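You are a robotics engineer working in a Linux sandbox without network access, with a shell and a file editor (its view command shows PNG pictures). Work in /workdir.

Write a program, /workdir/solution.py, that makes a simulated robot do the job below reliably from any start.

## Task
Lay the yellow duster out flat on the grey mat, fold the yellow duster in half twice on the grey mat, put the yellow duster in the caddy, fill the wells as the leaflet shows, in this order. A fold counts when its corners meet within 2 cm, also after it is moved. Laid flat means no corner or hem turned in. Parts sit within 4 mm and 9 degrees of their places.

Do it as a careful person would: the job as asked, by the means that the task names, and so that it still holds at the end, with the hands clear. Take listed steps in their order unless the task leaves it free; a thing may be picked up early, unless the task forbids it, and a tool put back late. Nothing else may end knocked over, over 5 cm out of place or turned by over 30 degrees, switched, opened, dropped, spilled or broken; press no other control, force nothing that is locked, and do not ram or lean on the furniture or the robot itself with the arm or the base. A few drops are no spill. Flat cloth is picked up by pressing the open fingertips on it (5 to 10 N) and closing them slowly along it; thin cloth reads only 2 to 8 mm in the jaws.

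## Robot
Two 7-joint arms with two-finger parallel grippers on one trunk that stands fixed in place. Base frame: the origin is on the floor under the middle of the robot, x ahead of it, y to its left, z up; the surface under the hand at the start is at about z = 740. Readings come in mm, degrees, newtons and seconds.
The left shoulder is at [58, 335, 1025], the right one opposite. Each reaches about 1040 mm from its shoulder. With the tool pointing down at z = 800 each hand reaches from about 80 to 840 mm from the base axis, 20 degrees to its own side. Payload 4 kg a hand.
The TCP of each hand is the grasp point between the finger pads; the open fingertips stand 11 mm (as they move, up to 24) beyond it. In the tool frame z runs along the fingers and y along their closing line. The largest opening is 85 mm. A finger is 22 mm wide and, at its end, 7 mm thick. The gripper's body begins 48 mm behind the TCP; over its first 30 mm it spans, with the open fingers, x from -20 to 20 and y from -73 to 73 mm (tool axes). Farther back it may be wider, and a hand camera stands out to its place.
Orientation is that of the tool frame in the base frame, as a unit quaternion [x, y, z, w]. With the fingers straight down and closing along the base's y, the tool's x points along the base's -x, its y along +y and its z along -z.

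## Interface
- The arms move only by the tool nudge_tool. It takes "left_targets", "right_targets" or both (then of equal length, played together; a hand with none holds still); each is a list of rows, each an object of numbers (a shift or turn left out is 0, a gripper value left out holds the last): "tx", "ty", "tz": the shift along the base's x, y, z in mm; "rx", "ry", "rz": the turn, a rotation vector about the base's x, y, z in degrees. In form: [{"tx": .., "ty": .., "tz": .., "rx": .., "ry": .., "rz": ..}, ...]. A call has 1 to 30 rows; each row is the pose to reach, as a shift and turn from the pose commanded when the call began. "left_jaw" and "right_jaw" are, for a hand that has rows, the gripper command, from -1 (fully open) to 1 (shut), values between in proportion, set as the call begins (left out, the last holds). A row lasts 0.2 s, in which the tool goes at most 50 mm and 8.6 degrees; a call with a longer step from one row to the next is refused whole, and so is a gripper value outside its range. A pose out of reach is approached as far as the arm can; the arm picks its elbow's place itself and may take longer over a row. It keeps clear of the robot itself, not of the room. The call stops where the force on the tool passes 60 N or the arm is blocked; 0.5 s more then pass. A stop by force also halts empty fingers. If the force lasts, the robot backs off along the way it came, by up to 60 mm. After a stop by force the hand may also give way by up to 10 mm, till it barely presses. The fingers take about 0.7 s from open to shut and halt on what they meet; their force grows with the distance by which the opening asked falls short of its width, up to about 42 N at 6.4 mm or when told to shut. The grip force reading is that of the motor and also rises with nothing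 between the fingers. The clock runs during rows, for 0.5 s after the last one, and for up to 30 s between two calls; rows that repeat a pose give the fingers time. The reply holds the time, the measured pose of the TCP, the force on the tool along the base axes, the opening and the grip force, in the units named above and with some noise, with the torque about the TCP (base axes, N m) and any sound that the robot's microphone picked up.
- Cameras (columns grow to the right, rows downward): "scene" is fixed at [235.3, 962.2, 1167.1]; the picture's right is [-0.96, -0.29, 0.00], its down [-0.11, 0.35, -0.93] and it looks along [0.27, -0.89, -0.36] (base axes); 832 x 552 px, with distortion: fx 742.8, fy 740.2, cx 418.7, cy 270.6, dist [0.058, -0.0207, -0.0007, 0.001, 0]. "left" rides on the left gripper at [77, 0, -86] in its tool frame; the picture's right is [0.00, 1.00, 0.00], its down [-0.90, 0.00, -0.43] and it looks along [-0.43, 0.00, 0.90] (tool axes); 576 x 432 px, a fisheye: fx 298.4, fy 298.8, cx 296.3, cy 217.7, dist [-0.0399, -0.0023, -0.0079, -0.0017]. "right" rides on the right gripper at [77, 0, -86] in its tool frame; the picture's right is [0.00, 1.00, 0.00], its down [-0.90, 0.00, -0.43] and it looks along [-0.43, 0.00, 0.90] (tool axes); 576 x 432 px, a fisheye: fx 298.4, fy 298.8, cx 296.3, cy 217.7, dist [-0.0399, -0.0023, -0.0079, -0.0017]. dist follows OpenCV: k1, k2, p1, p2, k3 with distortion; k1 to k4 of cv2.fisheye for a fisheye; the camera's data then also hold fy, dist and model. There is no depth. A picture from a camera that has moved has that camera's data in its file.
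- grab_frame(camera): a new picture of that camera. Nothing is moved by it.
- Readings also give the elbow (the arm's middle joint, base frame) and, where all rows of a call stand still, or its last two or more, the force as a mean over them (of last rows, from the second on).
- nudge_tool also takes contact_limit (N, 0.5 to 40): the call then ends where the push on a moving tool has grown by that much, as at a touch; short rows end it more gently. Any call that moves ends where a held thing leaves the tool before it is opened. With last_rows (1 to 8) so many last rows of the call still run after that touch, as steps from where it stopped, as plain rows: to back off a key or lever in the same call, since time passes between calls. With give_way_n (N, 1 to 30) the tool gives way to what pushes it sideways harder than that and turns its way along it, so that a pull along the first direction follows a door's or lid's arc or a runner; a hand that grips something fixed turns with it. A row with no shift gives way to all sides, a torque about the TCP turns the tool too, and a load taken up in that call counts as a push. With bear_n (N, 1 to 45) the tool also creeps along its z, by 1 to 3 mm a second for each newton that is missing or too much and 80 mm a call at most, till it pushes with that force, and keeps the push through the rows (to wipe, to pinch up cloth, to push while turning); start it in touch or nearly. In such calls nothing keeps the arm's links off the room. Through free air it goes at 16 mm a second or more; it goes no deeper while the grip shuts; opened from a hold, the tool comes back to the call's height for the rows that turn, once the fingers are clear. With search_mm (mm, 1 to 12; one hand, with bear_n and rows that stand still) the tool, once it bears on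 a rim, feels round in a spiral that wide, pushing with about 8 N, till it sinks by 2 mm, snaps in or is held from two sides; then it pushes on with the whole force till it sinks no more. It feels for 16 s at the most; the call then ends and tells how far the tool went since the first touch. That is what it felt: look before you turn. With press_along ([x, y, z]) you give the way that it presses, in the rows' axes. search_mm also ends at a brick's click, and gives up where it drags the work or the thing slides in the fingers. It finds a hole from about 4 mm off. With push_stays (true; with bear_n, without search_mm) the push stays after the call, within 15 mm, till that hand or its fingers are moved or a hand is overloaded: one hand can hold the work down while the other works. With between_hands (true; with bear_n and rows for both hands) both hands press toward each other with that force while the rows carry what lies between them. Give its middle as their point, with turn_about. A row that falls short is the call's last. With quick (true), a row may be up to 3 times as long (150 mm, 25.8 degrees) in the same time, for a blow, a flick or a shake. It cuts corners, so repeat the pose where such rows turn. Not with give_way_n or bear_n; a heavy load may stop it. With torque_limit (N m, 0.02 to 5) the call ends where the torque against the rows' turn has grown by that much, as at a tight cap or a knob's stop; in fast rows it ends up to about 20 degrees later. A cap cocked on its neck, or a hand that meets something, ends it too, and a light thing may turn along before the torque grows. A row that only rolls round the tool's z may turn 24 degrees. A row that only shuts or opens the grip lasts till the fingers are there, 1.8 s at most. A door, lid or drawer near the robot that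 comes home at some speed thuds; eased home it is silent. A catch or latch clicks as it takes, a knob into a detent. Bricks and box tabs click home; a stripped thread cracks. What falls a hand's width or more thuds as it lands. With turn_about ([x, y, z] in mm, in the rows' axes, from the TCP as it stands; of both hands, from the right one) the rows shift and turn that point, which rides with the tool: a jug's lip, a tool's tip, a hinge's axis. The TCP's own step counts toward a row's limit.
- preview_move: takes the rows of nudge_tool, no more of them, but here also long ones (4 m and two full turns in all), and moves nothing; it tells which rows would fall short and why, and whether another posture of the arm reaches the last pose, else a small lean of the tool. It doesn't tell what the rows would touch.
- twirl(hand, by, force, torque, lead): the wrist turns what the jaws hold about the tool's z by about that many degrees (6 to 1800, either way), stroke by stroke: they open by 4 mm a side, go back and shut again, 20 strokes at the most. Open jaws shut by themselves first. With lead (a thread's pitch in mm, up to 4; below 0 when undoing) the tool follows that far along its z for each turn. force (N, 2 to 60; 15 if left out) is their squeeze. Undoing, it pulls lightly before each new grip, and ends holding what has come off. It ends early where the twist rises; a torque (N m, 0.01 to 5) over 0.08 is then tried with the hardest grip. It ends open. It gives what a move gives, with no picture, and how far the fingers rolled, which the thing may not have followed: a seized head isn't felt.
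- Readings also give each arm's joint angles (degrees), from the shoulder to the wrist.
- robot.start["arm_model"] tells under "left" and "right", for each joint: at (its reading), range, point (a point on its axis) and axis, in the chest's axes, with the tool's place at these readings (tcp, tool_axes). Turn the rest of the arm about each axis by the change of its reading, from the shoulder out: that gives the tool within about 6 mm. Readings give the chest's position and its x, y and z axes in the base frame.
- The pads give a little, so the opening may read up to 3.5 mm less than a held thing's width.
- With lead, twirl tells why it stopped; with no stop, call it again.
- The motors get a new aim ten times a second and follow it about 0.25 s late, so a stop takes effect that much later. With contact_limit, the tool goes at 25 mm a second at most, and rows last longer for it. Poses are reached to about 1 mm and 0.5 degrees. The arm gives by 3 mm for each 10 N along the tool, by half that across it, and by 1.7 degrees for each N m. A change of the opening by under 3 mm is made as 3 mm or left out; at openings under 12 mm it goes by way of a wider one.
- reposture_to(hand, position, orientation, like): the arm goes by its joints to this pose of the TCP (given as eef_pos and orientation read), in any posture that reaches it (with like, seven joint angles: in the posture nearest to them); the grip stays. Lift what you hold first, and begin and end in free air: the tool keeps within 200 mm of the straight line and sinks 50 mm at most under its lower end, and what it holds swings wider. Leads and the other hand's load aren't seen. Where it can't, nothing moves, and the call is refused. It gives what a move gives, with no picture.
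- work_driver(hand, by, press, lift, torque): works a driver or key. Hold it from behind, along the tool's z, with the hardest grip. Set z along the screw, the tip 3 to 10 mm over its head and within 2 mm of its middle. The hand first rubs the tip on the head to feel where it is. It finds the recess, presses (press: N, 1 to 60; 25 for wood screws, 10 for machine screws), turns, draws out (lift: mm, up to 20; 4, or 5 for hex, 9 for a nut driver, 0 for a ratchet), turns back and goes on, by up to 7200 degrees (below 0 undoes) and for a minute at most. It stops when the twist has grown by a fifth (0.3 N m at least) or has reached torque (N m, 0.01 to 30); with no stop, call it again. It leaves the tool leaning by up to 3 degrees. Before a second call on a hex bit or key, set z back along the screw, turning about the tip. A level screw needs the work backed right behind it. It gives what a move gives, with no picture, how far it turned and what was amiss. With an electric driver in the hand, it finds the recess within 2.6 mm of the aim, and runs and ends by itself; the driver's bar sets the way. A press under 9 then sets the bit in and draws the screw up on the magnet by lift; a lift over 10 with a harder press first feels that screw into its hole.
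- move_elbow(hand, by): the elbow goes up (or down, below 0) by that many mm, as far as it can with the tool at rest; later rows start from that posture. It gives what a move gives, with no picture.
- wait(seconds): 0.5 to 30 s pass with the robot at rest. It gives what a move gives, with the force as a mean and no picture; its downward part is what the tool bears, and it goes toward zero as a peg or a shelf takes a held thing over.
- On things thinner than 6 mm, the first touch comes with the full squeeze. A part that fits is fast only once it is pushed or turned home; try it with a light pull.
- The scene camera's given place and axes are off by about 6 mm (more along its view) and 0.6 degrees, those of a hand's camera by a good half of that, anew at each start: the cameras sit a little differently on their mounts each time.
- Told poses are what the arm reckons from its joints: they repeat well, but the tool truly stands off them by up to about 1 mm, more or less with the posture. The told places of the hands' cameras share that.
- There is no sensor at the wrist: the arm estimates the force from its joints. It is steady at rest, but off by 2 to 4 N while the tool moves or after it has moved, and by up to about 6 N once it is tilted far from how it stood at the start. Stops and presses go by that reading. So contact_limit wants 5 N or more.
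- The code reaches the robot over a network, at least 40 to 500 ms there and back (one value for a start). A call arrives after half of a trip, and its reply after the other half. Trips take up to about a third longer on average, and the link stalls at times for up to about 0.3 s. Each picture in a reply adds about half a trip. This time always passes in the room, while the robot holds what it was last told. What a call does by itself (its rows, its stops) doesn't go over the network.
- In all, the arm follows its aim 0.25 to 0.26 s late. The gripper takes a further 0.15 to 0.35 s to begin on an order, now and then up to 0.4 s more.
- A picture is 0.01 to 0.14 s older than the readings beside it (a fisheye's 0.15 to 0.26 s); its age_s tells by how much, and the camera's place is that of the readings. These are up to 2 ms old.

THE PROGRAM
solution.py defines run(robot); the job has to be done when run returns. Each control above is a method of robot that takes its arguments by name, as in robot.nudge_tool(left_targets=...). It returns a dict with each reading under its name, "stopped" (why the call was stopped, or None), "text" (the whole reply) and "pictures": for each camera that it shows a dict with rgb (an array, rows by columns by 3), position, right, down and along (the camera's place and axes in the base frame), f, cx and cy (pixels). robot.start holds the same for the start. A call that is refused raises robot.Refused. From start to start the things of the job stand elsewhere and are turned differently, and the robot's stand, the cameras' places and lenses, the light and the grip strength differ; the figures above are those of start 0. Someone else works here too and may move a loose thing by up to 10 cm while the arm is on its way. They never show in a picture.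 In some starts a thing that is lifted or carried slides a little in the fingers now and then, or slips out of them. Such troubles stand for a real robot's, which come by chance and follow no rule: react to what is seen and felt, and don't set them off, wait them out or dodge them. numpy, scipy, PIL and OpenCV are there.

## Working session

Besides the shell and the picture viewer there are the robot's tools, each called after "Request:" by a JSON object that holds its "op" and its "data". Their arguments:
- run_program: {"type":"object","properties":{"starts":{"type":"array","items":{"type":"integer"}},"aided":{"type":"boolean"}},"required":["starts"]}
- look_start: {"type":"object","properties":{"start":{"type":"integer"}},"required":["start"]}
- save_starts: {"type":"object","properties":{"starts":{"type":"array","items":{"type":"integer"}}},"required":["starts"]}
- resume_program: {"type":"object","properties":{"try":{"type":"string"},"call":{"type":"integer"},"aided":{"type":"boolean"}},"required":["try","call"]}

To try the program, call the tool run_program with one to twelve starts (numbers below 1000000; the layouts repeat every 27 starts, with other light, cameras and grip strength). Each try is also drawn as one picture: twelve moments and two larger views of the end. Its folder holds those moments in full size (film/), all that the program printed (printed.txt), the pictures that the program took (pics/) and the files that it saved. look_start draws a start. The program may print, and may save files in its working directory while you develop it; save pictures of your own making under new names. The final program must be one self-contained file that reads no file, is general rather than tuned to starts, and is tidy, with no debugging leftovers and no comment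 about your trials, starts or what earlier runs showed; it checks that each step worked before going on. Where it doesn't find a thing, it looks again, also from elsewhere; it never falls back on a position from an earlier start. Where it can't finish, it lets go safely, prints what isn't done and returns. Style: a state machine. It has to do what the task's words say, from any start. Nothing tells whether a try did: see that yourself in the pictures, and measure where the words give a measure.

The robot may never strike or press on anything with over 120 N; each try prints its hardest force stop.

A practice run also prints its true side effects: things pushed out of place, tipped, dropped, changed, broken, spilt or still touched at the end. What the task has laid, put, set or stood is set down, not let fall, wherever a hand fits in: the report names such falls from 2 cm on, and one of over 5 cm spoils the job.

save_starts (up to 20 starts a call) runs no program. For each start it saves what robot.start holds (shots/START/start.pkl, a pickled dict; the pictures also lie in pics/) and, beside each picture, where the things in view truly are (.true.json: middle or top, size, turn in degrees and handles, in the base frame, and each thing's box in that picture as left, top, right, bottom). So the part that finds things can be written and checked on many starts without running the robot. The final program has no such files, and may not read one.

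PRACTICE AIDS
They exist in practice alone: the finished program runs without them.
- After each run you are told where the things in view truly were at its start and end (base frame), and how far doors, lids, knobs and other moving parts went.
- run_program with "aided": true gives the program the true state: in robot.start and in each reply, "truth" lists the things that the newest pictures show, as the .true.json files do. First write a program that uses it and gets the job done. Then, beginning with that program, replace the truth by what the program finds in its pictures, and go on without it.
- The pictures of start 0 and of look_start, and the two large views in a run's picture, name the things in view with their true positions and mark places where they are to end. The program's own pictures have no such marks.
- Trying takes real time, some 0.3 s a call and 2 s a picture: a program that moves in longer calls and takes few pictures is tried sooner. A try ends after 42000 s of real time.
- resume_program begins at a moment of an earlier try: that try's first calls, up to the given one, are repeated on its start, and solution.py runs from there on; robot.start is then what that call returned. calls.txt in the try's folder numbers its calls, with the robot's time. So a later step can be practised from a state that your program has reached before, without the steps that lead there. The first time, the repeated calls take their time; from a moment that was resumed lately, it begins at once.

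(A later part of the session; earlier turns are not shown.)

Request:
{"op": "run_program", "data": {"starts": [498,525,552,579,606,633,660,687,536,590,528,515], "aided": true}}

```text
start 498: the program ran to its end; ended at 163 s after 79 calls; force stops 0; side effects: none; picture: runs/118_start498/film.png
truly, at the start (base frame, mm): yellow duster middle [648.0, -307.0, 741.0], its own corners [[828.0, -436.0, 741.0], [778.0, -138.0, 742.0], [478.0, -182.0, 745.0], [528.0, -480.0, 741.0]], 100% lying open; grey mat top [490.0, -22.0, 744.0], turned -88.0 degrees; caddy top [446.0, 322.0, 746.0], turned -93.0 degrees; caddy middle [495.0, 319.0, 755.0], turned -93.0 degrees; silver paint bottle middle [366.0, 499.0, 783.0], turned -55.0 degrees; gold paint bottle middle [452.0, 579.0, 783.0], turned -13.0 degrees; black paint bottle middle [551.0, 499.0, 783.0], turned -14.0 degrees; white glue bottle middle [679.0, 522.0, 772.0], turned 68.0 degrees; red paint dauber middle [583.0, 583.0, 776.0], turned -178.0 degrees; blue paint dauber middle [338.0, 558.0, 776.0], turned 150.0 degrees; green paint dauber middle [390.0, 635.0, 751.0], turned -176.0 degrees; orange paint dauber middle [429.0, 528.0, 776.0], turned -91.0 degrees; bottle board middle [468.0, 527.0, 743.0], turned -87.0 degrees; grey mat middle [490.0, -22.0, 742.0], turned -88.0 degrees; caddy leaflet middle [807.0, 350.0, 873.0], turned -86.0 degrees
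truly, at the end (base frame, mm): yellow duster middle [493.0, -22.0, 745.0], its own corners [[656.0, -168.0, 745.0], [637.0, 132.0, 746.0], [337.0, 120.0, 748.0], [355.0, -181.0, 745.0]], 100% lying open; grey mat top [490.0, -22.0, 744.0], turned -88.0 degrees; caddy top [446.0, 322.0, 746.0], turned -93.0 degrees; caddy middle [495.0, 319.0, 755.0], turned -93.0 degrees; silver paint bottle middle [366.0, 499.0, 783.0], turned -55.0 degrees; gold paint bottle middle [452.0, 579.0, 783.0], turned -13.0 degrees; black paint bottle middle [551.0, 499.0, 783.0], turned -14.0 degrees; white glue bottle middle [679.0, 522.0, 772.0], turned 68.0 degrees; red paint dauber middle [583.0, 583.0, 776.0], turned -178.0 degrees; blue paint dauber middle [338.0, 558.0, 776.0], turned 150.0 degrees; green paint dauber middle [390.0, 635.0, 751.0], turned -176.0 degrees; orange paint dauber middle [429.0, 528.0, 776.0], turned -91.0 degrees; grey mat middle [490.0, -22.0, 742.0], turned -88.0 degrees

start 525: the program ran to its end; ended at 178 s after 72 calls; force stops 0; side effects: none; picture: runs/118_start525/film.png
truly, at the start (base frame, mm): yellow duster middle [648.0, -307.0, 741.0], its own corners [[828.0, -436.0, 741.0], [778.0, -138.0, 742.0], [478.0, -182.0, 745.0], [528.0, -480.0, 741.0]], 100% lying open; grey mat top [490.0, -22.0, 744.0], turned -88.0 degrees; caddy top [446.0, 322.0, 746.0], turned -93.0 degrees; caddy middle [495.0, 319.0, 755.0], turned -93.0 degrees; silver paint bottle middle [366.0, 499.0, 783.0], turned -55.0 degrees; gold paint bottle middle [452.0, 579.0, 783.0], turned -13.0 degrees; black paint bottle middle [551.0, 499.0, 783.0], turned -14.0 degrees; white glue bottle middle [679.0, 522.0, 772.0], turned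 68.0 degrees; red paint dauber middle [583.0, 583.0, 776.0], turned -178.0 degrees; blue paint dauber middle [338.0, 558.0, 776.0], turned 150.0 degrees; green paint dauber middle [390.0, 635.0, 751.0], turned -176.0 degrees; orange paint dauber middle [429.0, 528.0, 776.0], turned -91.0 degrees; grey mat middle [490.0, -22.0, 742.0], turned -88.0 degrees; bottle board middle [468.0, 527.0, 743.0], turned -87.0 degrees; caddy leaflet middle [807.0, 350.0, 873.0], turned -86.0 degrees
truly, at the end (base frame, mm): yellow duster middle [492.0, -21.0, 745.0], its own corners [[656.0, -167.0, 745.0], [636.0, 132.0, 747.0], [336.0, 121.0, 748.0], [353.0, -180.0, 745.0]], 100% lying open; grey mat top [490.0, -22.0, 744.0], turned -88.0 degrees; caddy top [446.0, 322.0, 746.0], turned -93.0 degrees; caddy middle [495.0, 319.0, 755.0], turned -93.0 degrees; silver paint bottle middle [366.0, 499.0, 783.0], turned -55.0 degrees; gold paint bottle middle [452.0, 579.0, 783.0], turned -13.0 degrees; black paint bottle middle [551.0, 499.0, 783.0], turned -14.0 degrees; white glue bottle middle [679.0, 522.0, 772.0], turned 68.0 degrees; red paint dauber middle [583.0, 583.0, 776.0], turned -178.0 degrees; blue paint dauber middle [338.0, 558.0, 776.0], turned 150.0 degrees; green paint dauber middle [390.0, 635.0, 751.0], turned -176.0 degrees; orange paint dauber middle [429.0, 528.0, 776.0], turned -91.0 degrees; grey mat middle [490.0, -22.0, 742.0], turned -88.0 degrees

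start 552: the program ran to its end; ended at 167 s after 86 calls; force stops 0; side effects: none; picture: runs/118_start552/film.png
truly, at the start (base frame, mm): yellow duster middle [648.0, -307.0, 741.0], its own corners [[828.0, -436.0, 741.0], [778.0, -138.0, 742.0], [478.0, -182.0, 745.0], [528.0, -480.0, 741.0]], 100% lying open; grey mat top [490.0, -22.0, 744.0], turned -88.0 degrees; caddy top [446.0, 322.0, 746.0], turned -93.0 degrees; caddy middle [495.0, 319.0, 755.0], turned -93.0 degrees; silver paint bottle middle [366.0, 499.0, 783.0], turned -55.0 degrees; gold paint bottle middle [452.0, 579.0, 783.0], turned -13.0 degrees; black paint bottle middle [551.0, 499.0, 783.0], turned -14.0 degrees; white glue bottle middle [679.0, 522.0, 772.0], turned 68.0 degrees; red paint dauber middle [583.0, 583.0, 776.0], turned -178.0 degrees; blue paint dauber middle [338.0, 558.0, 776.0], turned 150.0 degrees; green paint dauber middle [390.0, 635.0, 751.0], turned -176.0 degrees; orange paint dauber middle [429.0, 528.0, 776.0], turned -91.0 degrees; grey mat middle [490.0, -22.0, 742.0], turned -88.0 degrees; bottle board middle [468.0, 527.0, 743.0], turned -87.0 degrees; caddy leaflet middle [807.0, 350.0, 873.0], turned -86.0 degrees
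truly, at the end (base frame, mm): yellow duster middle [491.0, -22.0, 745.0], its own corners [[654.0, -168.0, 745.0], [637.0, 132.0, 747.0], [336.0, 121.0, 748.0], [352.0, -181.0, 745.0]], 100% lying open; grey mat top [490.0, -22.0, 744.0], turned -88.0 degrees; caddy top [446.0, 322.0, 746.0], turned -93.0 degrees; caddy middle [495.0, 319.0, 755.0], turned -93.0 degrees; silver paint bottle middle [366.0, 499.0, 783.0], turned -55.0 degrees; gold paint bottle middle [452.0, 579.0, 783.0], turned -13.0 degrees; black paint bottle middle [551.0, 499.0, 783.0], turned -14.0 degrees; white glue bottle middle [679.0, 522.0, 772.0], turned 68.0 degrees; red paint dauber middle [583.0, 583.0, 776.0], turned -178.0 degrees; blue paint dauber middle [338.0, 558.0, 776.0], turned 150.0 degrees; green paint dauber middle [390.0, 635.0, 751.0], turned -176.0 degrees; orange paint dauber middle [429.0, 528.0, 776.0], turned -91.0 degrees; grey mat middle [490.0, -22.0, 742.0], turned -88.0 degrees

start 579: the program ran to its end; ended at 179 s after 84 calls; force stops 0; side effects: none; picture: runs/118_start579/film.png
truly, at the start (base frame, mm): yellow duster middle [648.0, -307.0, 741.0], its own corners [[828.0, -436.0, 741.0], [778.0, -138.0, 742.0], [478.0, -182.0, 745.0], [528.0, -480.0, 741.0]], 100% lying open; grey mat top [490.0, -22.0, 744.0], turned -88.0 degrees; caddy top [446.0, 322.0, 746.0], turned -93.0 degrees; caddy middle [495.0, 320.0, 755.0], turned -93.0 degrees; silver paint bottle middle [365.0, 499.0, 783.0], turned -55.0 degrees; gold paint bottle middle [452.0, 580.0, 783.0], turned -13.0 degrees; black paint bottle middle [551.0, 500.0, 783.0], turned -14.0 degrees; white glue bottle middle [679.0, 522.0, 772.0], turned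 68.0 degrees; red paint dauber middle [583.0, 584.0, 776.0], turned -178.0 degrees; blue paint dauber middle [338.0, 558.0, 776.0], turned 150.0 degrees; green paint dauber middle [390.0, 636.0, 751.0], turned -176.0 degrees; orange paint dauber middle [429.0, 528.0, 776.0], turned -91.0 degrees; grey mat middle [490.0, -22.0, 742.0], turned -88.0 degrees; bottle board middle [468.0, 528.0, 743.0], turned -87.0 degrees; caddy leaflet middle [807.0, 350.0, 873.0], turned -86.0 degrees
truly, at the end (base frame, mm): yellow duster middle [491.0, -21.0, 745.0], its own corners [[656.0, -168.0, 745.0], [637.0, 132.0, 747.0], [335.0, 120.0, 748.0], [352.0, -181.0, 745.0]], 100% lying open; grey mat top [490.0, -22.0, 744.0], turned -88.0 degrees; caddy top [446.0, 322.0, 746.0], turned -93.0 degrees; caddy middle [495.0, 320.0, 755.0], turned -93.0 degrees; silver paint bottle middle [365.0, 499.0, 783.0], turned -55.0 degrees; gold paint bottle middle [452.0, 580.0, 783.0], turned -13.0 degrees; black paint bottle middle [551.0, 500.0, 783.0], turned -14.0 degrees; white glue bottle middle [679.0, 522.0, 772.0], turned 68.0 degrees; red paint dauber middle [583.0, 584.0, 776.0], turned -178.0 degrees; blue paint dauber middle [338.0, 558.0, 776.0], turned 150.0 degrees; green paint dauber middle [390.0, 636.0, 751.0], turned -176.0 degrees; orange paint dauber middle [429.0, 528.0, 776.0], turned -91.0 degrees; grey mat middle [490.0, -22.0, 742.0], turned -88.0 degrees

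start 606: the program ran to its end; ended at 426 s after 226 calls; force stops 0; side effects: none; picture: runs/118_start606/film.png
truly, at the start (base frame, mm): yellow duster middle [648.0, -307.0, 741.0], its own corners [[828.0, -436.0, 741.0], [778.0, -138.0, 742.0], [478.0, -182.0, 745.0], [528.0, -480.0, 741.0]], 100% lying open; grey mat top [490.0, -22.0, 744.0], turned -88.0 degrees; caddy top [446.0, 322.0, 746.0], turned -93.0 degrees; caddy middle [495.0, 319.0, 755.0], turned -93.0 degrees; silver paint bottle middle [366.0, 499.0, 783.0], turned -55.0 degrees; gold paint bottle middle [452.0, 579.0, 783.0], turned -13.0 degrees; black paint bottle middle [551.0, 499.0, 783.0], turned -14.0 degrees; white glue bottle middle [679.0, 522.0, 772.0], turned 68.0 degrees; red paint dauber middle [583.0, 583.0, 776.0], turned -178.0 degrees; blue paint dauber middle [338.0, 558.0, 776.0], turned 150.0 degrees; green paint dauber middle [390.0, 635.0, 751.0], turned -176.0 degrees; orange paint dauber middle [429.0, 528.0, 776.0], turned -91.0 degrees; grey mat middle [490.0, -22.0, 742.0], turned -88.0 degrees; bottle board middle [468.0, 527.0, 743.0], turned -87.0 degrees
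truly, at the end (base frame, mm): yellow duster middle [489.0, -20.0, 745.0], its own corners [[650.0, -168.0, 745.0], [635.0, 132.0, 746.0], [334.0, 120.0, 747.0], [365.0, -163.0, 745.0]], 100% lying open; grey mat top [489.0, -23.0, 744.0], turned -89.0 degrees; caddy top [446.0, 322.0, 746.0], turned -93.0 degrees; caddy middle [495.0, 319.0, 755.0], turned -93.0 degrees; silver paint bottle middle [366.0, 499.0, 783.0], turned -55.0 degrees; gold paint bottle middle [452.0, 579.0, 783.0], turned -13.0 degrees; black paint bottle middle [551.0, 499.0, 783.0], turned -14.0 degrees; white glue bottle middle [679.0, 522.0, 772.0], turned 68.0 degrees; red paint dauber middle [583.0, 583.0, 776.0], turned -178.0 degrees; blue paint dauber middle [338.0, 558.0, 776.0], turned 150.0 degrees; green paint dauber middle [390.0, 635.0, 751.0], turned -176.0 degrees; orange paint dauber middle [429.0, 528.0, 776.0], turned -91.0 degrees; grey mat middle [489.0, -23.0, 742.0], turned -89.0 degrees; caddy leaflet middle [807.0, 350.0, 873.0], turned -86.0 degrees; bottle board middle [468.0, 527.0, 743.0], turned -87.0 degrees

start 633: the program ran to its end; ended at 164 s after 78 calls; force stops 0; side effects: none; picture: runs/118_start633/film.png
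truly, at the start (base frame, mm): yellow duster middle [648.0, -307.0, 741.0], its own corners [[828.0, -436.0, 741.0], [778.0, -138.0, 742.0], [478.0, -182.0, 745.0], [528.0, -480.0, 741.0]], 100% lying open; grey mat top [490.0, -22.0, 744.0], turned -88.0 degrees; caddy top [446.0, 322.0, 746.0], turned -93.0 degrees; caddy middle [495.0, 319.0, 755.0], turned -93.0 degrees; silver paint bottle middle [366.0, 499.0, 783.0], turned -55.0 degrees; gold paint bottle middle [452.0, 579.0, 783.0], turned -13.0 degrees; black paint bottle middle [551.0, 499.0, 783.0], turned -14.0 degrees; white glue bottle middle [679.0, 522.0, 772.0], turned 68.0 degrees; red paint dauber middle [583.0, 583.0, 776.0], turned -178.0 degrees; blue paint dauber middle [338.0, 558.0, 776.0], turned 150.0 degrees; green paint dauber middle [390.0, 635.0, 751.0], turned -176.0 degrees; orange paint dauber middle [429.0, 528.0, 776.0], turned -91.0 degrees; bottle board middle [468.0, 527.0, 743.0], turned -87.0 degrees; caddy leaflet middle [807.0, 350.0, 873.0], turned -86.0 degrees; grey mat middle [490.0, -22.0, 742.0], turned -88.0 degrees
truly, at the end (base frame, mm): yellow duster middle [489.0, -24.0, 745.0], its own corners [[651.0, -172.0, 745.0], [636.0, 129.0, 747.0], [335.0, 120.0, 748.0], [349.0, -181.0, 745.0]], 100% lying open; grey mat top [490.0, -22.0, 744.0], turned -88.0 degrees; caddy top [446.0, 322.0, 746.0], turned -93.0 degrees; caddy middle [495.0, 319.0, 755.0], turned -93.0 degrees; silver paint bottle middle [366.0, 499.0, 783.0], turned -55.0 degrees; gold paint bottle middle [452.0, 579.0, 783.0], turned -13.0 degrees; black paint bottle middle [551.0, 499.0, 783.0], turned -14.0 degrees; white glue bottle middle [679.0, 522.0, 772.0], turned 68.0 degrees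; red paint dauber middle [583.0, 583.0, 776.0], turned -178.0 degrees; blue paint dauber middle [338.0, 558.0, 776.0], turned 150.0 degrees; green paint dauber middle [390.0, 635.0, 751.0], turned -176.0 degrees; orange paint dauber middle [429.0, 528.0, 776.0], turned -91.0 degrees; grey mat middle [490.0, -22.0, 742.0], turned -88.0 degrees

start 660: the program ran to its end; ended at 169 s after 76 calls; force stops 0; side effects: none; picture: runs/118_start660/film.png
truly, at the start (base frame, mm): yellow duster middle [648.0, -307.0, 741.0], its own corners [[828.0, -436.0, 741.0], [778.0, -138.0, 742.0], [478.0, -182.0, 745.0], [528.0, -480.0, 741.0]], 100% lying open; grey mat top [490.0, -22.0, 744.0], turned -88.0 degrees; caddy top [446.0, 322.0, 746.0], turned -93.0 degrees; caddy middle [495.0, 320.0, 755.0], turned -93.0 degrees; silver paint bottle middle [365.0, 499.0, 783.0], turned -55.0 degrees; gold paint bottle middle [452.0, 580.0, 783.0], turned -13.0 degrees; black paint bottle middle [551.0, 500.0, 783.0], turned -14.0 degrees; white glue bottle middle [679.0, 522.0, 772.0], turned 68.0 degrees; red paint dauber middle [583.0, 584.0, 776.0], turned -178.0 degrees; blue paint dauber middle [338.0, 558.0, 776.0], turned 150.0 degrees; green paint dauber middle [390.0, 636.0, 751.0], turned -176.0 degrees; orange paint dauber middle [429.0, 528.0, 776.0], turned -91.0 degrees; bottle board middle [468.0, 528.0, 743.0], turned -87.0 degrees; grey mat middle [490.0, -22.0, 742.0], turned -88.0 degrees; caddy leaflet middle [807.0, 350.0, 873.0], turned -86.0 degrees
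truly, at the end (base frame, mm): yellow duster middle [491.0, -21.0, 745.0], its own corners [[655.0, -169.0, 745.0], [638.0, 132.0, 747.0], [336.0, 121.0, 748.0], [354.0, -180.0, 745.0]], 100% lying open; grey mat top [490.0, -22.0, 744.0], turned -88.0 degrees; caddy top [446.0, 322.0, 746.0], turned -93.0 degrees; caddy middle [495.0, 320.0, 755.0], turned -93.0 degrees; silver paint bottle middle [365.0, 499.0, 783.0], turned -55.0 degrees; gold paint bottle middle [452.0, 580.0, 783.0], turned -13.0 degrees; black paint bottle middle [551.0, 500.0, 783.0], turned -14.0 degrees; white glue bottle middle [679.0, 522.0, 772.0], turned 68.0 degrees; red paint dauber middle [583.0, 584.0, 776.0], turned -178.0 degrees; blue paint dauber middle [338.0, 558.0, 776.0], turned 150.0 degrees; green paint dauber middle [390.0, 636.0, 751.0], turned -176.0 degrees; orange paint dauber middle [429.0, 528.0, 776.0], turned -91.0 degrees; grey mat middle [490.0, -22.0, 742.0], turned -88.0 degrees

start 687: the program ran to its end; ended at 183 s after 79 calls; force stops 0; side effects: none; picture: runs/118_start687/film.png
truly, at the start (base frame, mm): yellow duster middle [648.0, -307.0, 741.0], its own corners [[828.0, -436.0, 741.0], [778.0, -138.0, 742.0], [478.0, -182.0, 745.0], [528.0, -480.0, 741.0]], 100% lying open; grey mat top [490.0, -22.0, 744.0], turned -88.0 degrees; caddy top [446.0, 322.0, 746.0], turned -93.0 degrees; caddy middle [495.0, 319.0, 755.0], turned -93.0 degrees; silver paint bottle middle [366.0, 499.0, 783.0], turned -55.0 degrees; gold paint bottle middle [452.0, 579.0, 783.0], turned -13.0 degrees; black paint bottle middle [551.0, 499.0, 783.0], turned -14.0 degrees; white glue bottle middle [679.0, 522.0, 772.0], turned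 68.0 degrees; red paint dauber middle [583.0, 583.0, 776.0], turned -178.0 degrees; blue paint dauber middle [338.0, 558.0, 776.0], turned 150.0 degrees; green paint dauber middle [390.0, 635.0, 751.0], turned -176.0 degrees; orange paint dauber middle [429.0, 528.0, 776.0], turned -91.0 degrees; bottle board middle [468.0, 527.0, 743.0], turned -87.0 degrees; grey mat middle [490.0, -22.0, 742.0], turned -88.0 degrees; caddy leaflet middle [807.0, 350.0, 873.0], turned -86.0 degrees
truly, at the end (base frame, mm): yellow duster middle [491.0, -20.0, 745.0], its own corners [[655.0, -167.0, 745.0], [635.0, 132.0, 746.0], [335.0, 122.0, 747.0], [352.0, -179.0, 745.0]], 100% lying open; grey mat top [490.0, -22.0, 744.0], turned -88.0 degrees; caddy top [446.0, 322.0, 746.0], turned -93.0 degrees; caddy middle [495.0, 319.0, 755.0], turned -93.0 degrees; silver paint bottle middle [366.0, 499.0, 783.0], turned -55.0 degrees; gold paint bottle middle [452.0, 579.0, 783.0], turned -13.0 degrees; black paint bottle middle [551.0, 499.0, 783.0], turned -14.0 degrees; white glue bottle middle [679.0, 522.0, 772.0], turned 68.0 degrees; red paint dauber middle [583.0, 583.0, 776.0], turned -178.0 degrees; blue paint dauber middle [338.0, 558.0, 776.0], turned 150.0 degrees; green paint dauber middle [390.0, 635.0, 751.0], turned -176.0 degrees; orange paint dauber middle [429.0, 528.0, 776.0], turned -91.0 degrees; grey mat middle [490.0, -22.0, 742.0], turned -88.0 degrees

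start 536: the program ran to its end; ended at 159 s after 71 calls; force stops 0; side effects: none; picture: runs/118_start536/film.png
truly, at the start (base frame, mm): yellow duster middle [632.0, -336.0, 740.0], its own corners [[802.0, -477.0, 741.0], [772.0, -176.0, 742.0], [470.0, -201.0, 741.0], [502.0, -495.0, 728.0]], 100% lying open; grey mat top [445.0, 0.0, 744.0], turned -89.0 degrees; caddy top [367.0, 320.0, 746.0], turned -94.0 degrees; caddy middle [416.0, 316.0, 755.0], turned -94.0 degrees; silver paint bottle middle [545.0, 493.0, 783.0], turned 55.0 degrees; gold paint bottle middle [580.0, 569.0, 783.0], turned 25.0 degrees; black paint bottle middle [492.0, 583.0, 783.0], turned 63.0 degrees; white glue bottle middle [335.0, 591.0, 792.0], turned -34.0 degrees; red paint dauber middle [499.0, 516.0, 776.0], turned -180.0 degrees; blue paint dauber middle [430.0, 622.0, 751.0], turned 176.0 degrees; green paint dauber middle [397.0, 551.0, 776.0], turned 179.0 degrees; orange paint dauber middle [272.0, 530.0, 770.0], turned -174.0 degrees; grey mat middle [445.0, 0.0, 742.0], turned -89.0 degrees; bottle board middle [438.0, 525.0, 743.0], turned -95.0 degrees; caddy leaflet middle [766.0, 309.0, 873.0], turned -94.0 degrees
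truly, at the end (base frame, mm): yellow duster middle [448.0, 2.0, 745.0], its own corners [[611.0, -145.0, 745.0], [593.0, 154.0, 746.0], [294.0, 144.0, 748.0], [309.0, -157.0, 745.0]], 100% lying open; grey mat top [445.0, 0.0, 744.0], turned -89.0 degrees; caddy top [367.0, 320.0, 746.0], turned -94.0 degrees; caddy middle [416.0, 316.0, 755.0], turned -94.0 degrees; silver paint bottle middle [545.0, 493.0, 783.0], turned 55.0 degrees; gold paint bottle middle [580.0, 569.0, 783.0], turned 25.0 degrees; black paint bottle middle [492.0, 583.0, 783.0], turned 63.0 degrees; white glue bottle middle [335.0, 591.0, 792.0], turned -34.0 degrees; red paint dauber middle [499.0, 516.0, 776.0], turned -180.0 degrees; blue paint dauber middle [430.0, 622.0, 751.0], turned 176.0 degrees; green paint dauber middle [397.0, 551.0, 776.0], turned 179.0 degrees; orange paint dauber middle [272.0, 530.0, 770.0], turned -174.0 degrees; grey mat middle [445.0, 0.0, 742.0], turned -89.0 degrees; caddy leaflet middle [766.0, 309.0, 873.0], turned -94.0 degrees

start 590: the program ran to its end; ended at 162 s after 71 calls; force stops 0; side effects: none; picture: runs/118_start590/film.png
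truly, at the start (base frame, mm): yellow duster middle [632.0, -336.0, 740.0], its own corners [[802.0, -477.0, 741.0], [772.0, -176.0, 742.0], [470.0, -201.0, 741.0], [502.0, -496.0, 728.0]], 100% lying open; grey mat top [445.0, 0.0, 744.0], turned -89.0 degrees; caddy top [368.0, 320.0, 746.0], turned -94.0 degrees; caddy middle [416.0, 316.0, 755.0], turned -94.0 degrees; silver paint bottle middle [545.0, 493.0, 783.0], turned 55.0 degrees; gold paint bottle middle [581.0, 569.0, 783.0], turned 25.0 degrees; black paint bottle middle [492.0, 583.0, 783.0], turned 63.0 degrees; white glue bottle middle [336.0, 591.0, 792.0], turned -34.0 degrees; red paint dauber middle [499.0, 515.0, 776.0], turned -180.0 degrees; blue paint dauber middle [430.0, 621.0, 751.0], turned 176.0 degrees; green paint dauber middle [398.0, 551.0, 776.0], turned 179.0 degrees; orange paint dauber middle [272.0, 530.0, 770.0], turned -174.0 degrees; grey mat middle [445.0, 0.0, 742.0], turned -89.0 degrees; bottle board middle [439.0, 525.0, 743.0], turned -95.0 degrees; caddy leaflet middle [766.0, 309.0, 873.0], turned -94.0 degrees
truly, at the end (base frame, mm): yellow duster middle [447.0, 2.0, 745.0], its own corners [[608.0, -147.0, 745.0], [594.0, 153.0, 746.0], [293.0, 144.0, 748.0], [307.0, -156.0, 745.0]], 100% lying open; grey mat top [445.0, 0.0, 744.0], turned -89.0 degrees; caddy top [368.0, 320.0, 746.0], turned -94.0 degrees; caddy middle [416.0, 316.0, 755.0], turned -94.0 degrees; silver paint bottle middle [545.0, 493.0, 783.0], turned 55.0 degrees; gold paint bottle middle [581.0, 569.0, 783.0], turned 25.0 degrees; black paint bottle middle [492.0, 583.0, 783.0], turned 63.0 degrees; white glue bottle middle [336.0, 591.0, 792.0], turned -34.0 degrees; red paint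 dauber middle [499.0, 515.0, 776.0], turned -180.0 degrees; blue paint dauber middle [430.0, 621.0, 751.0], turned 176.0 degrees; green paint dauber middle [398.0, 551.0, 776.0], turned 179.0 degrees; orange paint dauber middle [272.0, 530.0, 770.0], turned -174.0 degrees; grey mat middle [445.0, 0.0, 742.0], turned -89.0 degrees; caddy leaflet middle [766.0, 309.0, 873.0], turned -94.0 degrees

start 528: the program ran to its end; ended at 164 s after 75 calls; force stops 0; side effects: none; picture: runs/118_start528/film.png
truly, at the start (base frame, mm): yellow duster middle [539.0, -368.0, 741.0], its own corners [[748.0, -438.0, 741.0], [611.0, -168.0, 745.0], [339.0, -302.0, 741.0], [476.0, -543.0, 709.0]], 100% lying open; grey mat top [432.0, -71.0, 744.0], turned -90.0 degrees; caddy top [392.0, 263.0, 746.0], turned -91.0 degrees; caddy middle [441.0, 262.0, 755.0], turned -91.0 degrees; silver paint bottle middle [409.0, 580.0, 755.0], turned -2.0 degrees; gold paint bottle middle [552.0, 576.0, 755.0], turned -5.0 degrees; black paint bottle middle [471.0, 589.0, 755.0], turned 178.0 degrees; white glue bottle middle [524.0, 471.0, 792.0], turned -59.0 degrees; red paint dauber middle [610.0, 406.0, 751.0], turned 89.0 degrees; blue paint dauber middle [447.0, 476.0, 776.0], turned -124.0 degrees; green paint dauber middle [341.0, 441.0, 776.0], turned 83.0 degrees; orange paint dauber middle [302.0, 582.0, 751.0], turned -178.0 degrees; bottle board middle [430.0, 470.0, 743.0], turned -90.0 degrees; grey mat middle [432.0, -71.0, 742.0], turned -90.0 degrees; caddy leaflet middle [761.0, 240.0, 873.0], turned -87.0 degrees
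truly, at the end (base frame, mm): yellow duster middle [431.0, -72.0, 745.0], its own corners [[590.0, -225.0, 745.0], [583.0, 76.0, 747.0], [281.0, 76.0, 748.0], [288.0, -226.0, 745.0]], 100% lying open; grey mat top [432.0, -71.0, 744.0], turned -90.0 degrees; caddy top [392.0, 263.0, 746.0], turned -91.0 degrees; caddy middle [441.0, 262.0, 755.0], turned -91.0 degrees; silver paint bottle middle [409.0, 580.0, 755.0], turned -2.0 degrees; gold paint bottle middle [552.0, 576.0, 755.0], turned -5.0 degrees; black paint bottle middle [471.0, 589.0, 755.0], turned 178.0 degrees; white glue bottle middle [524.0, 471.0, 792.0], turned -59.0 degrees; red paint dauber middle [610.0, 406.0, 751.0], turned 89.0 degrees; blue paint dauber middle [447.0, 476.0, 776.0], turned -124.0 degrees; green paint dauber middle [341.0, 441.0, 776.0], turned 83.0 degrees; orange paint dauber middle [302.0, 582.0, 751.0], turned -178.0 degrees; grey mat middle [432.0, -71.0, 742.0], turned -90.0 degrees

start 515: the program ran to its end; ended at 170 s after 75 calls; force stops 0; side effects: none; picture: runs/118_start515/film.png
truly, at the start (base frame, mm): yellow duster middle [649.0, -412.0, 741.0], its own corners [[855.0, -491.0, 741.0], [731.0, -215.0, 745.0], [452.0, -335.0, 741.0], [577.0, -594.0, 723.0]], 100% lying open; grey mat top [545.0, -109.0, 744.0], turned -89.0 degrees; caddy top [459.0, 208.0, 746.0], turned -90.0 degrees; caddy middle [508.0, 209.0, 755.0], turned -90.0 degrees; silver paint bottle middle [593.0, 531.0, 755.0], turned -2.0 degrees; gold paint bottle middle [659.0, 533.0, 755.0], turned -1.0 degrees; black paint bottle middle [522.0, 455.0, 783.0], turned 90.0 degrees; white glue bottle middle [668.0, 364.0, 792.0], turned -117.0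 degrees; red paint dauber middle [717.0, 472.0, 751.0], turned -79.0 degrees; blue paint dauber middle [469.0, 439.0, 776.0], turned 22.0 degrees; green paint dauber middle [434.0, 388.0, 776.0], turned -89.0 degrees; orange paint dauber middle [363.0, 394.0, 751.0], turned -85.0 degrees; bottle board middle [538.0, 422.0, 743.0], turned -89.0 degrees; grey mat middle [545.0, -109.0, 742.0], turned -89.0 degrees; caddy leaflet middle [854.0, 225.0, 873.0], turned -89.0 degrees
truly, at the end (base frame, mm): yellow duster middle [548.0, -109.0, 745.0], its own corners [[710.0, -257.0, 745.0], [693.0, 42.0, 746.0], [394.0, 34.0, 748.0], [409.0, -267.0, 745.0]], 100% lying open; grey mat top [545.0, -109.0, 744.0], turned -89.0 degrees; caddy top [459.0, 208.0, 746.0], turned -90.0 degrees; caddy middle [508.0, 209.0, 755.0], turned -90.0 degrees; silver paint bottle middle [593.0, 531.0, 755.0], turned -2.0 degrees; gold paint bottle middle [659.0, 533.0, 755.0], turned -1.0 degrees; black paint bottle middle [522.0, 455.0, 783.0], turned 90.0 degrees; white glue bottle middle [668.0, 364.0, 792.0], turned -117.0 degrees; red paint dauber middle [717.0, 472.0, 751.0], turned -79.0 degrees; blue paint dauber middle [469.0, 439.0, 776.0], turned 22.0 degrees; green paint dauber middle [434.0, 388.0, 776.0], turned -89.0 degrees; orange paint dauber middle [363.0, 394.0, 751.0], turned -85.0 degrees; grey mat middle [545.0, -109.0, 742.0], turned -89.0 degrees
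```

```bash
cd /workdir; ls runs | tail -20; grep "^##\|^#>\|^!!" runs/118_start606/log.txt | head -80; wc -l src/*.py
```

```text
116_start516
116_start530
116_start535
116_start540
116_start543
116_start557
116_start562
117_start411
118_start498
118_start515
118_start525
118_start528
118_start536
118_start552
118_start579
118_start590
118_start606
118_start633
118_start660
118_start687
## var 0
## survey 0 [[323, -426, -3], [284, -126, -2], [-18, -159, 1], [22, -459, -3]] top 2 open 1.00
## find_duster 11 [[325, -424, -3], [284, -125, -2], [-17, -160, 1], [24, -459, -3]] top 2 open 1.00
## clear_corners 13 [[325, -424, -3], [284, -125, -2], [-17, -160, 1], [24, -459, -3]] top 2 open 1.00
## find_duster 18 [[300, -424, -3], [288, -123, -2], [-15, -127, 1], [-4, -427, -3]] top 4 open 1.00
## clear_corners 22 [[300, -424, -3], [288, -123, -2], [-15, -127, 1], [-4, -427, -3]] top 4 open 1.00
## lay_flat 22 [[300, -424, -3], [288, -123, -2], [-15, -127, 1], [-4, -427, -3]] top 4 open 1.00
## check_flat 49 [[166, -107, 1], [148, 157, 1], [-132, 187, 18], [-106, -102, 1]] top 26 open 0.85
#> [268. 279. 267. 284.] [12. 10.  2.  2.] 0.785
## stretch 56 [[166, -107, 1], [148, 157, 1], [-132, 187, 18], [-106, -102, 1]] top 26 open 0.85
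## check_flat 61 [[149, -164, 1], [132, 132, 4], [-165, 127, 6], [-124, -136, 7]] top 16 open 0.96
#> [295. 298. 278. 288.] [12.  3.  9.  3.] 0.892
## stretch 68 [[149, -164, 1], [132, 132, 4], [-165, 127, 6], [-124, -136, 7]] top 16 open 0.96
## check_flat 73 [[158, -149, 1], [149, 149, 2], [-151, 146, 3], [-119, -134, 1]] top 16 open 0.99
#> [296. 298. 293. 283.] [13.  4.  2.  7.] 0.909
## stretch 80 [[158, -149, 1], [149, 149, 2], [-151, 146, 3], [-119, -134, 1]] top 16 open 0.99
## check_flat 85 [[141, -163, 1], [145, 136, 3], [-153, 145, 3], [-135, -135, 1]] top 14 open 0.98
#> [298. 298. 285. 288.] [11.  3.  5.  5.] 0.911
## stretch 92 [[141, -163, 1], [145, 136, 3], [-153, 145, 3], [-135, -135, 1]] top 14 open 0.98
## check_flat 97 [[151, -156, 1], [151, 145, 3], [-151, 145, 3], [-132, -131, 1]] top 15 open 1.00
#> [299. 300. 283. 290.] [10.  3.  3.  4.] 0.919
## lay_flat 104 [[151, -156, 1], [151, 145, 3], [-151, 145, 3], [-132, -131, 1]] top 15 open 1.00
## check_flat 128 [[166, -107, 1], [150, 160, 1], [-135, 183, 19], [-108, -95, 7]] top 25 open 0.86
#> [272. 298. 295. 286.] [13. 20. 18.  5.] 0.802
## stretch 135 [[166, -107, 1], [150, 160, 1], [-135, 183, 19], [-108, -95, 7]] top 25 open 0.86
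## check_flat 140 [[149, -165, 1], [137, 132, 3], [-159, 128, 9], [-129, -134, 6]] top 15 open 0.96
#> [296. 297. 277. 291.] [12.  4. 11.  3.] 0.888
## stretch 147 [[149, -165, 1], [137, 132, 3], [-159, 128, 9], [-129, -134, 6]] top 15 open 0.96
## check_flat 152 [[156, -151, 1], [151, 149, 2], [-150, 146, 4], [-123, -132, 1]] top 16 open 0.99
#> [298. 301. 285. 288.] [13.  4.  5.  4.] 0.902
## stretch 159 [[156, -151, 1], [151, 149, 2], [-150, 146, 4], [-123, -132, 1]] top 16 open 0.99
## check_flat 164 [[146, -160, 1], [144, 138, 2], [-155, 139, 4], [-129, -131, 4]] top 13 open 0.99
#> [298. 296. 279. 289.] [12.  3.  3.  4.] 0.907
## stretch 167 [[146, -160, 1], [144, 138, 2], [-155, 139, 4], [-129, -131, 4]] top 13 open 0.99
## check_flat 172 [[151, -152, 1], [151, 147, 3], [-151, 146, 3], [-128, -130, 1]] top 15 open 0.99
#> [298. 300. 286. 285.] [12.  3.  3.  4.] 0.915
## lay_flat 179 [[151, -152, 1], [151, 147, 3], [-151, 146, 3], [-128, -130, 1]] top 15 open 0.99
## check_flat 202 [[166, -106, 1], [147, 160, 1], [-136, 184, 19], [-117, -98, 1]] top 26 open 0.87
#> [274. 283. 270. 289.] [13. 11.  2.  5.] 0.808
## stretch 209 [[166, -106, 1], [147, 160, 1], [-136, 184, 19], [-117, -98, 1]] top 26 open 0.87
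## check_flat 214 [[148, -165, 1], [131, 133, 3], [-163, 126, 8], [-142, -153, 1]] top 15 open 0.97
#> [295. 294. 278. 301.] [12.  4. 10.  2.] 0.9
## stretch 221 [[148, -165, 1], [131, 133, 3], [-163, 126, 8], [-142, -153, 1]] top 15 open 0.97
## end 226 [[156, -151, 1], [150, 149, 2], [-151, 146, 3], [-129, -137, 1]] top 15 open 1.00
   99 src/a_geometry.py
  342 src/b_robot.py
  127 src/c_mat.py
  102 src/d_duster.py
   86 src/e_fit.py
   46 src/e_things.py
   74 src/f_caddy.py
   90 src/g_bottles.py
  519 src/h_cloth.py
  153 src/i_plan.py
  198 src/j_fill.py
   81 src/y_job.py
 1917 total
```

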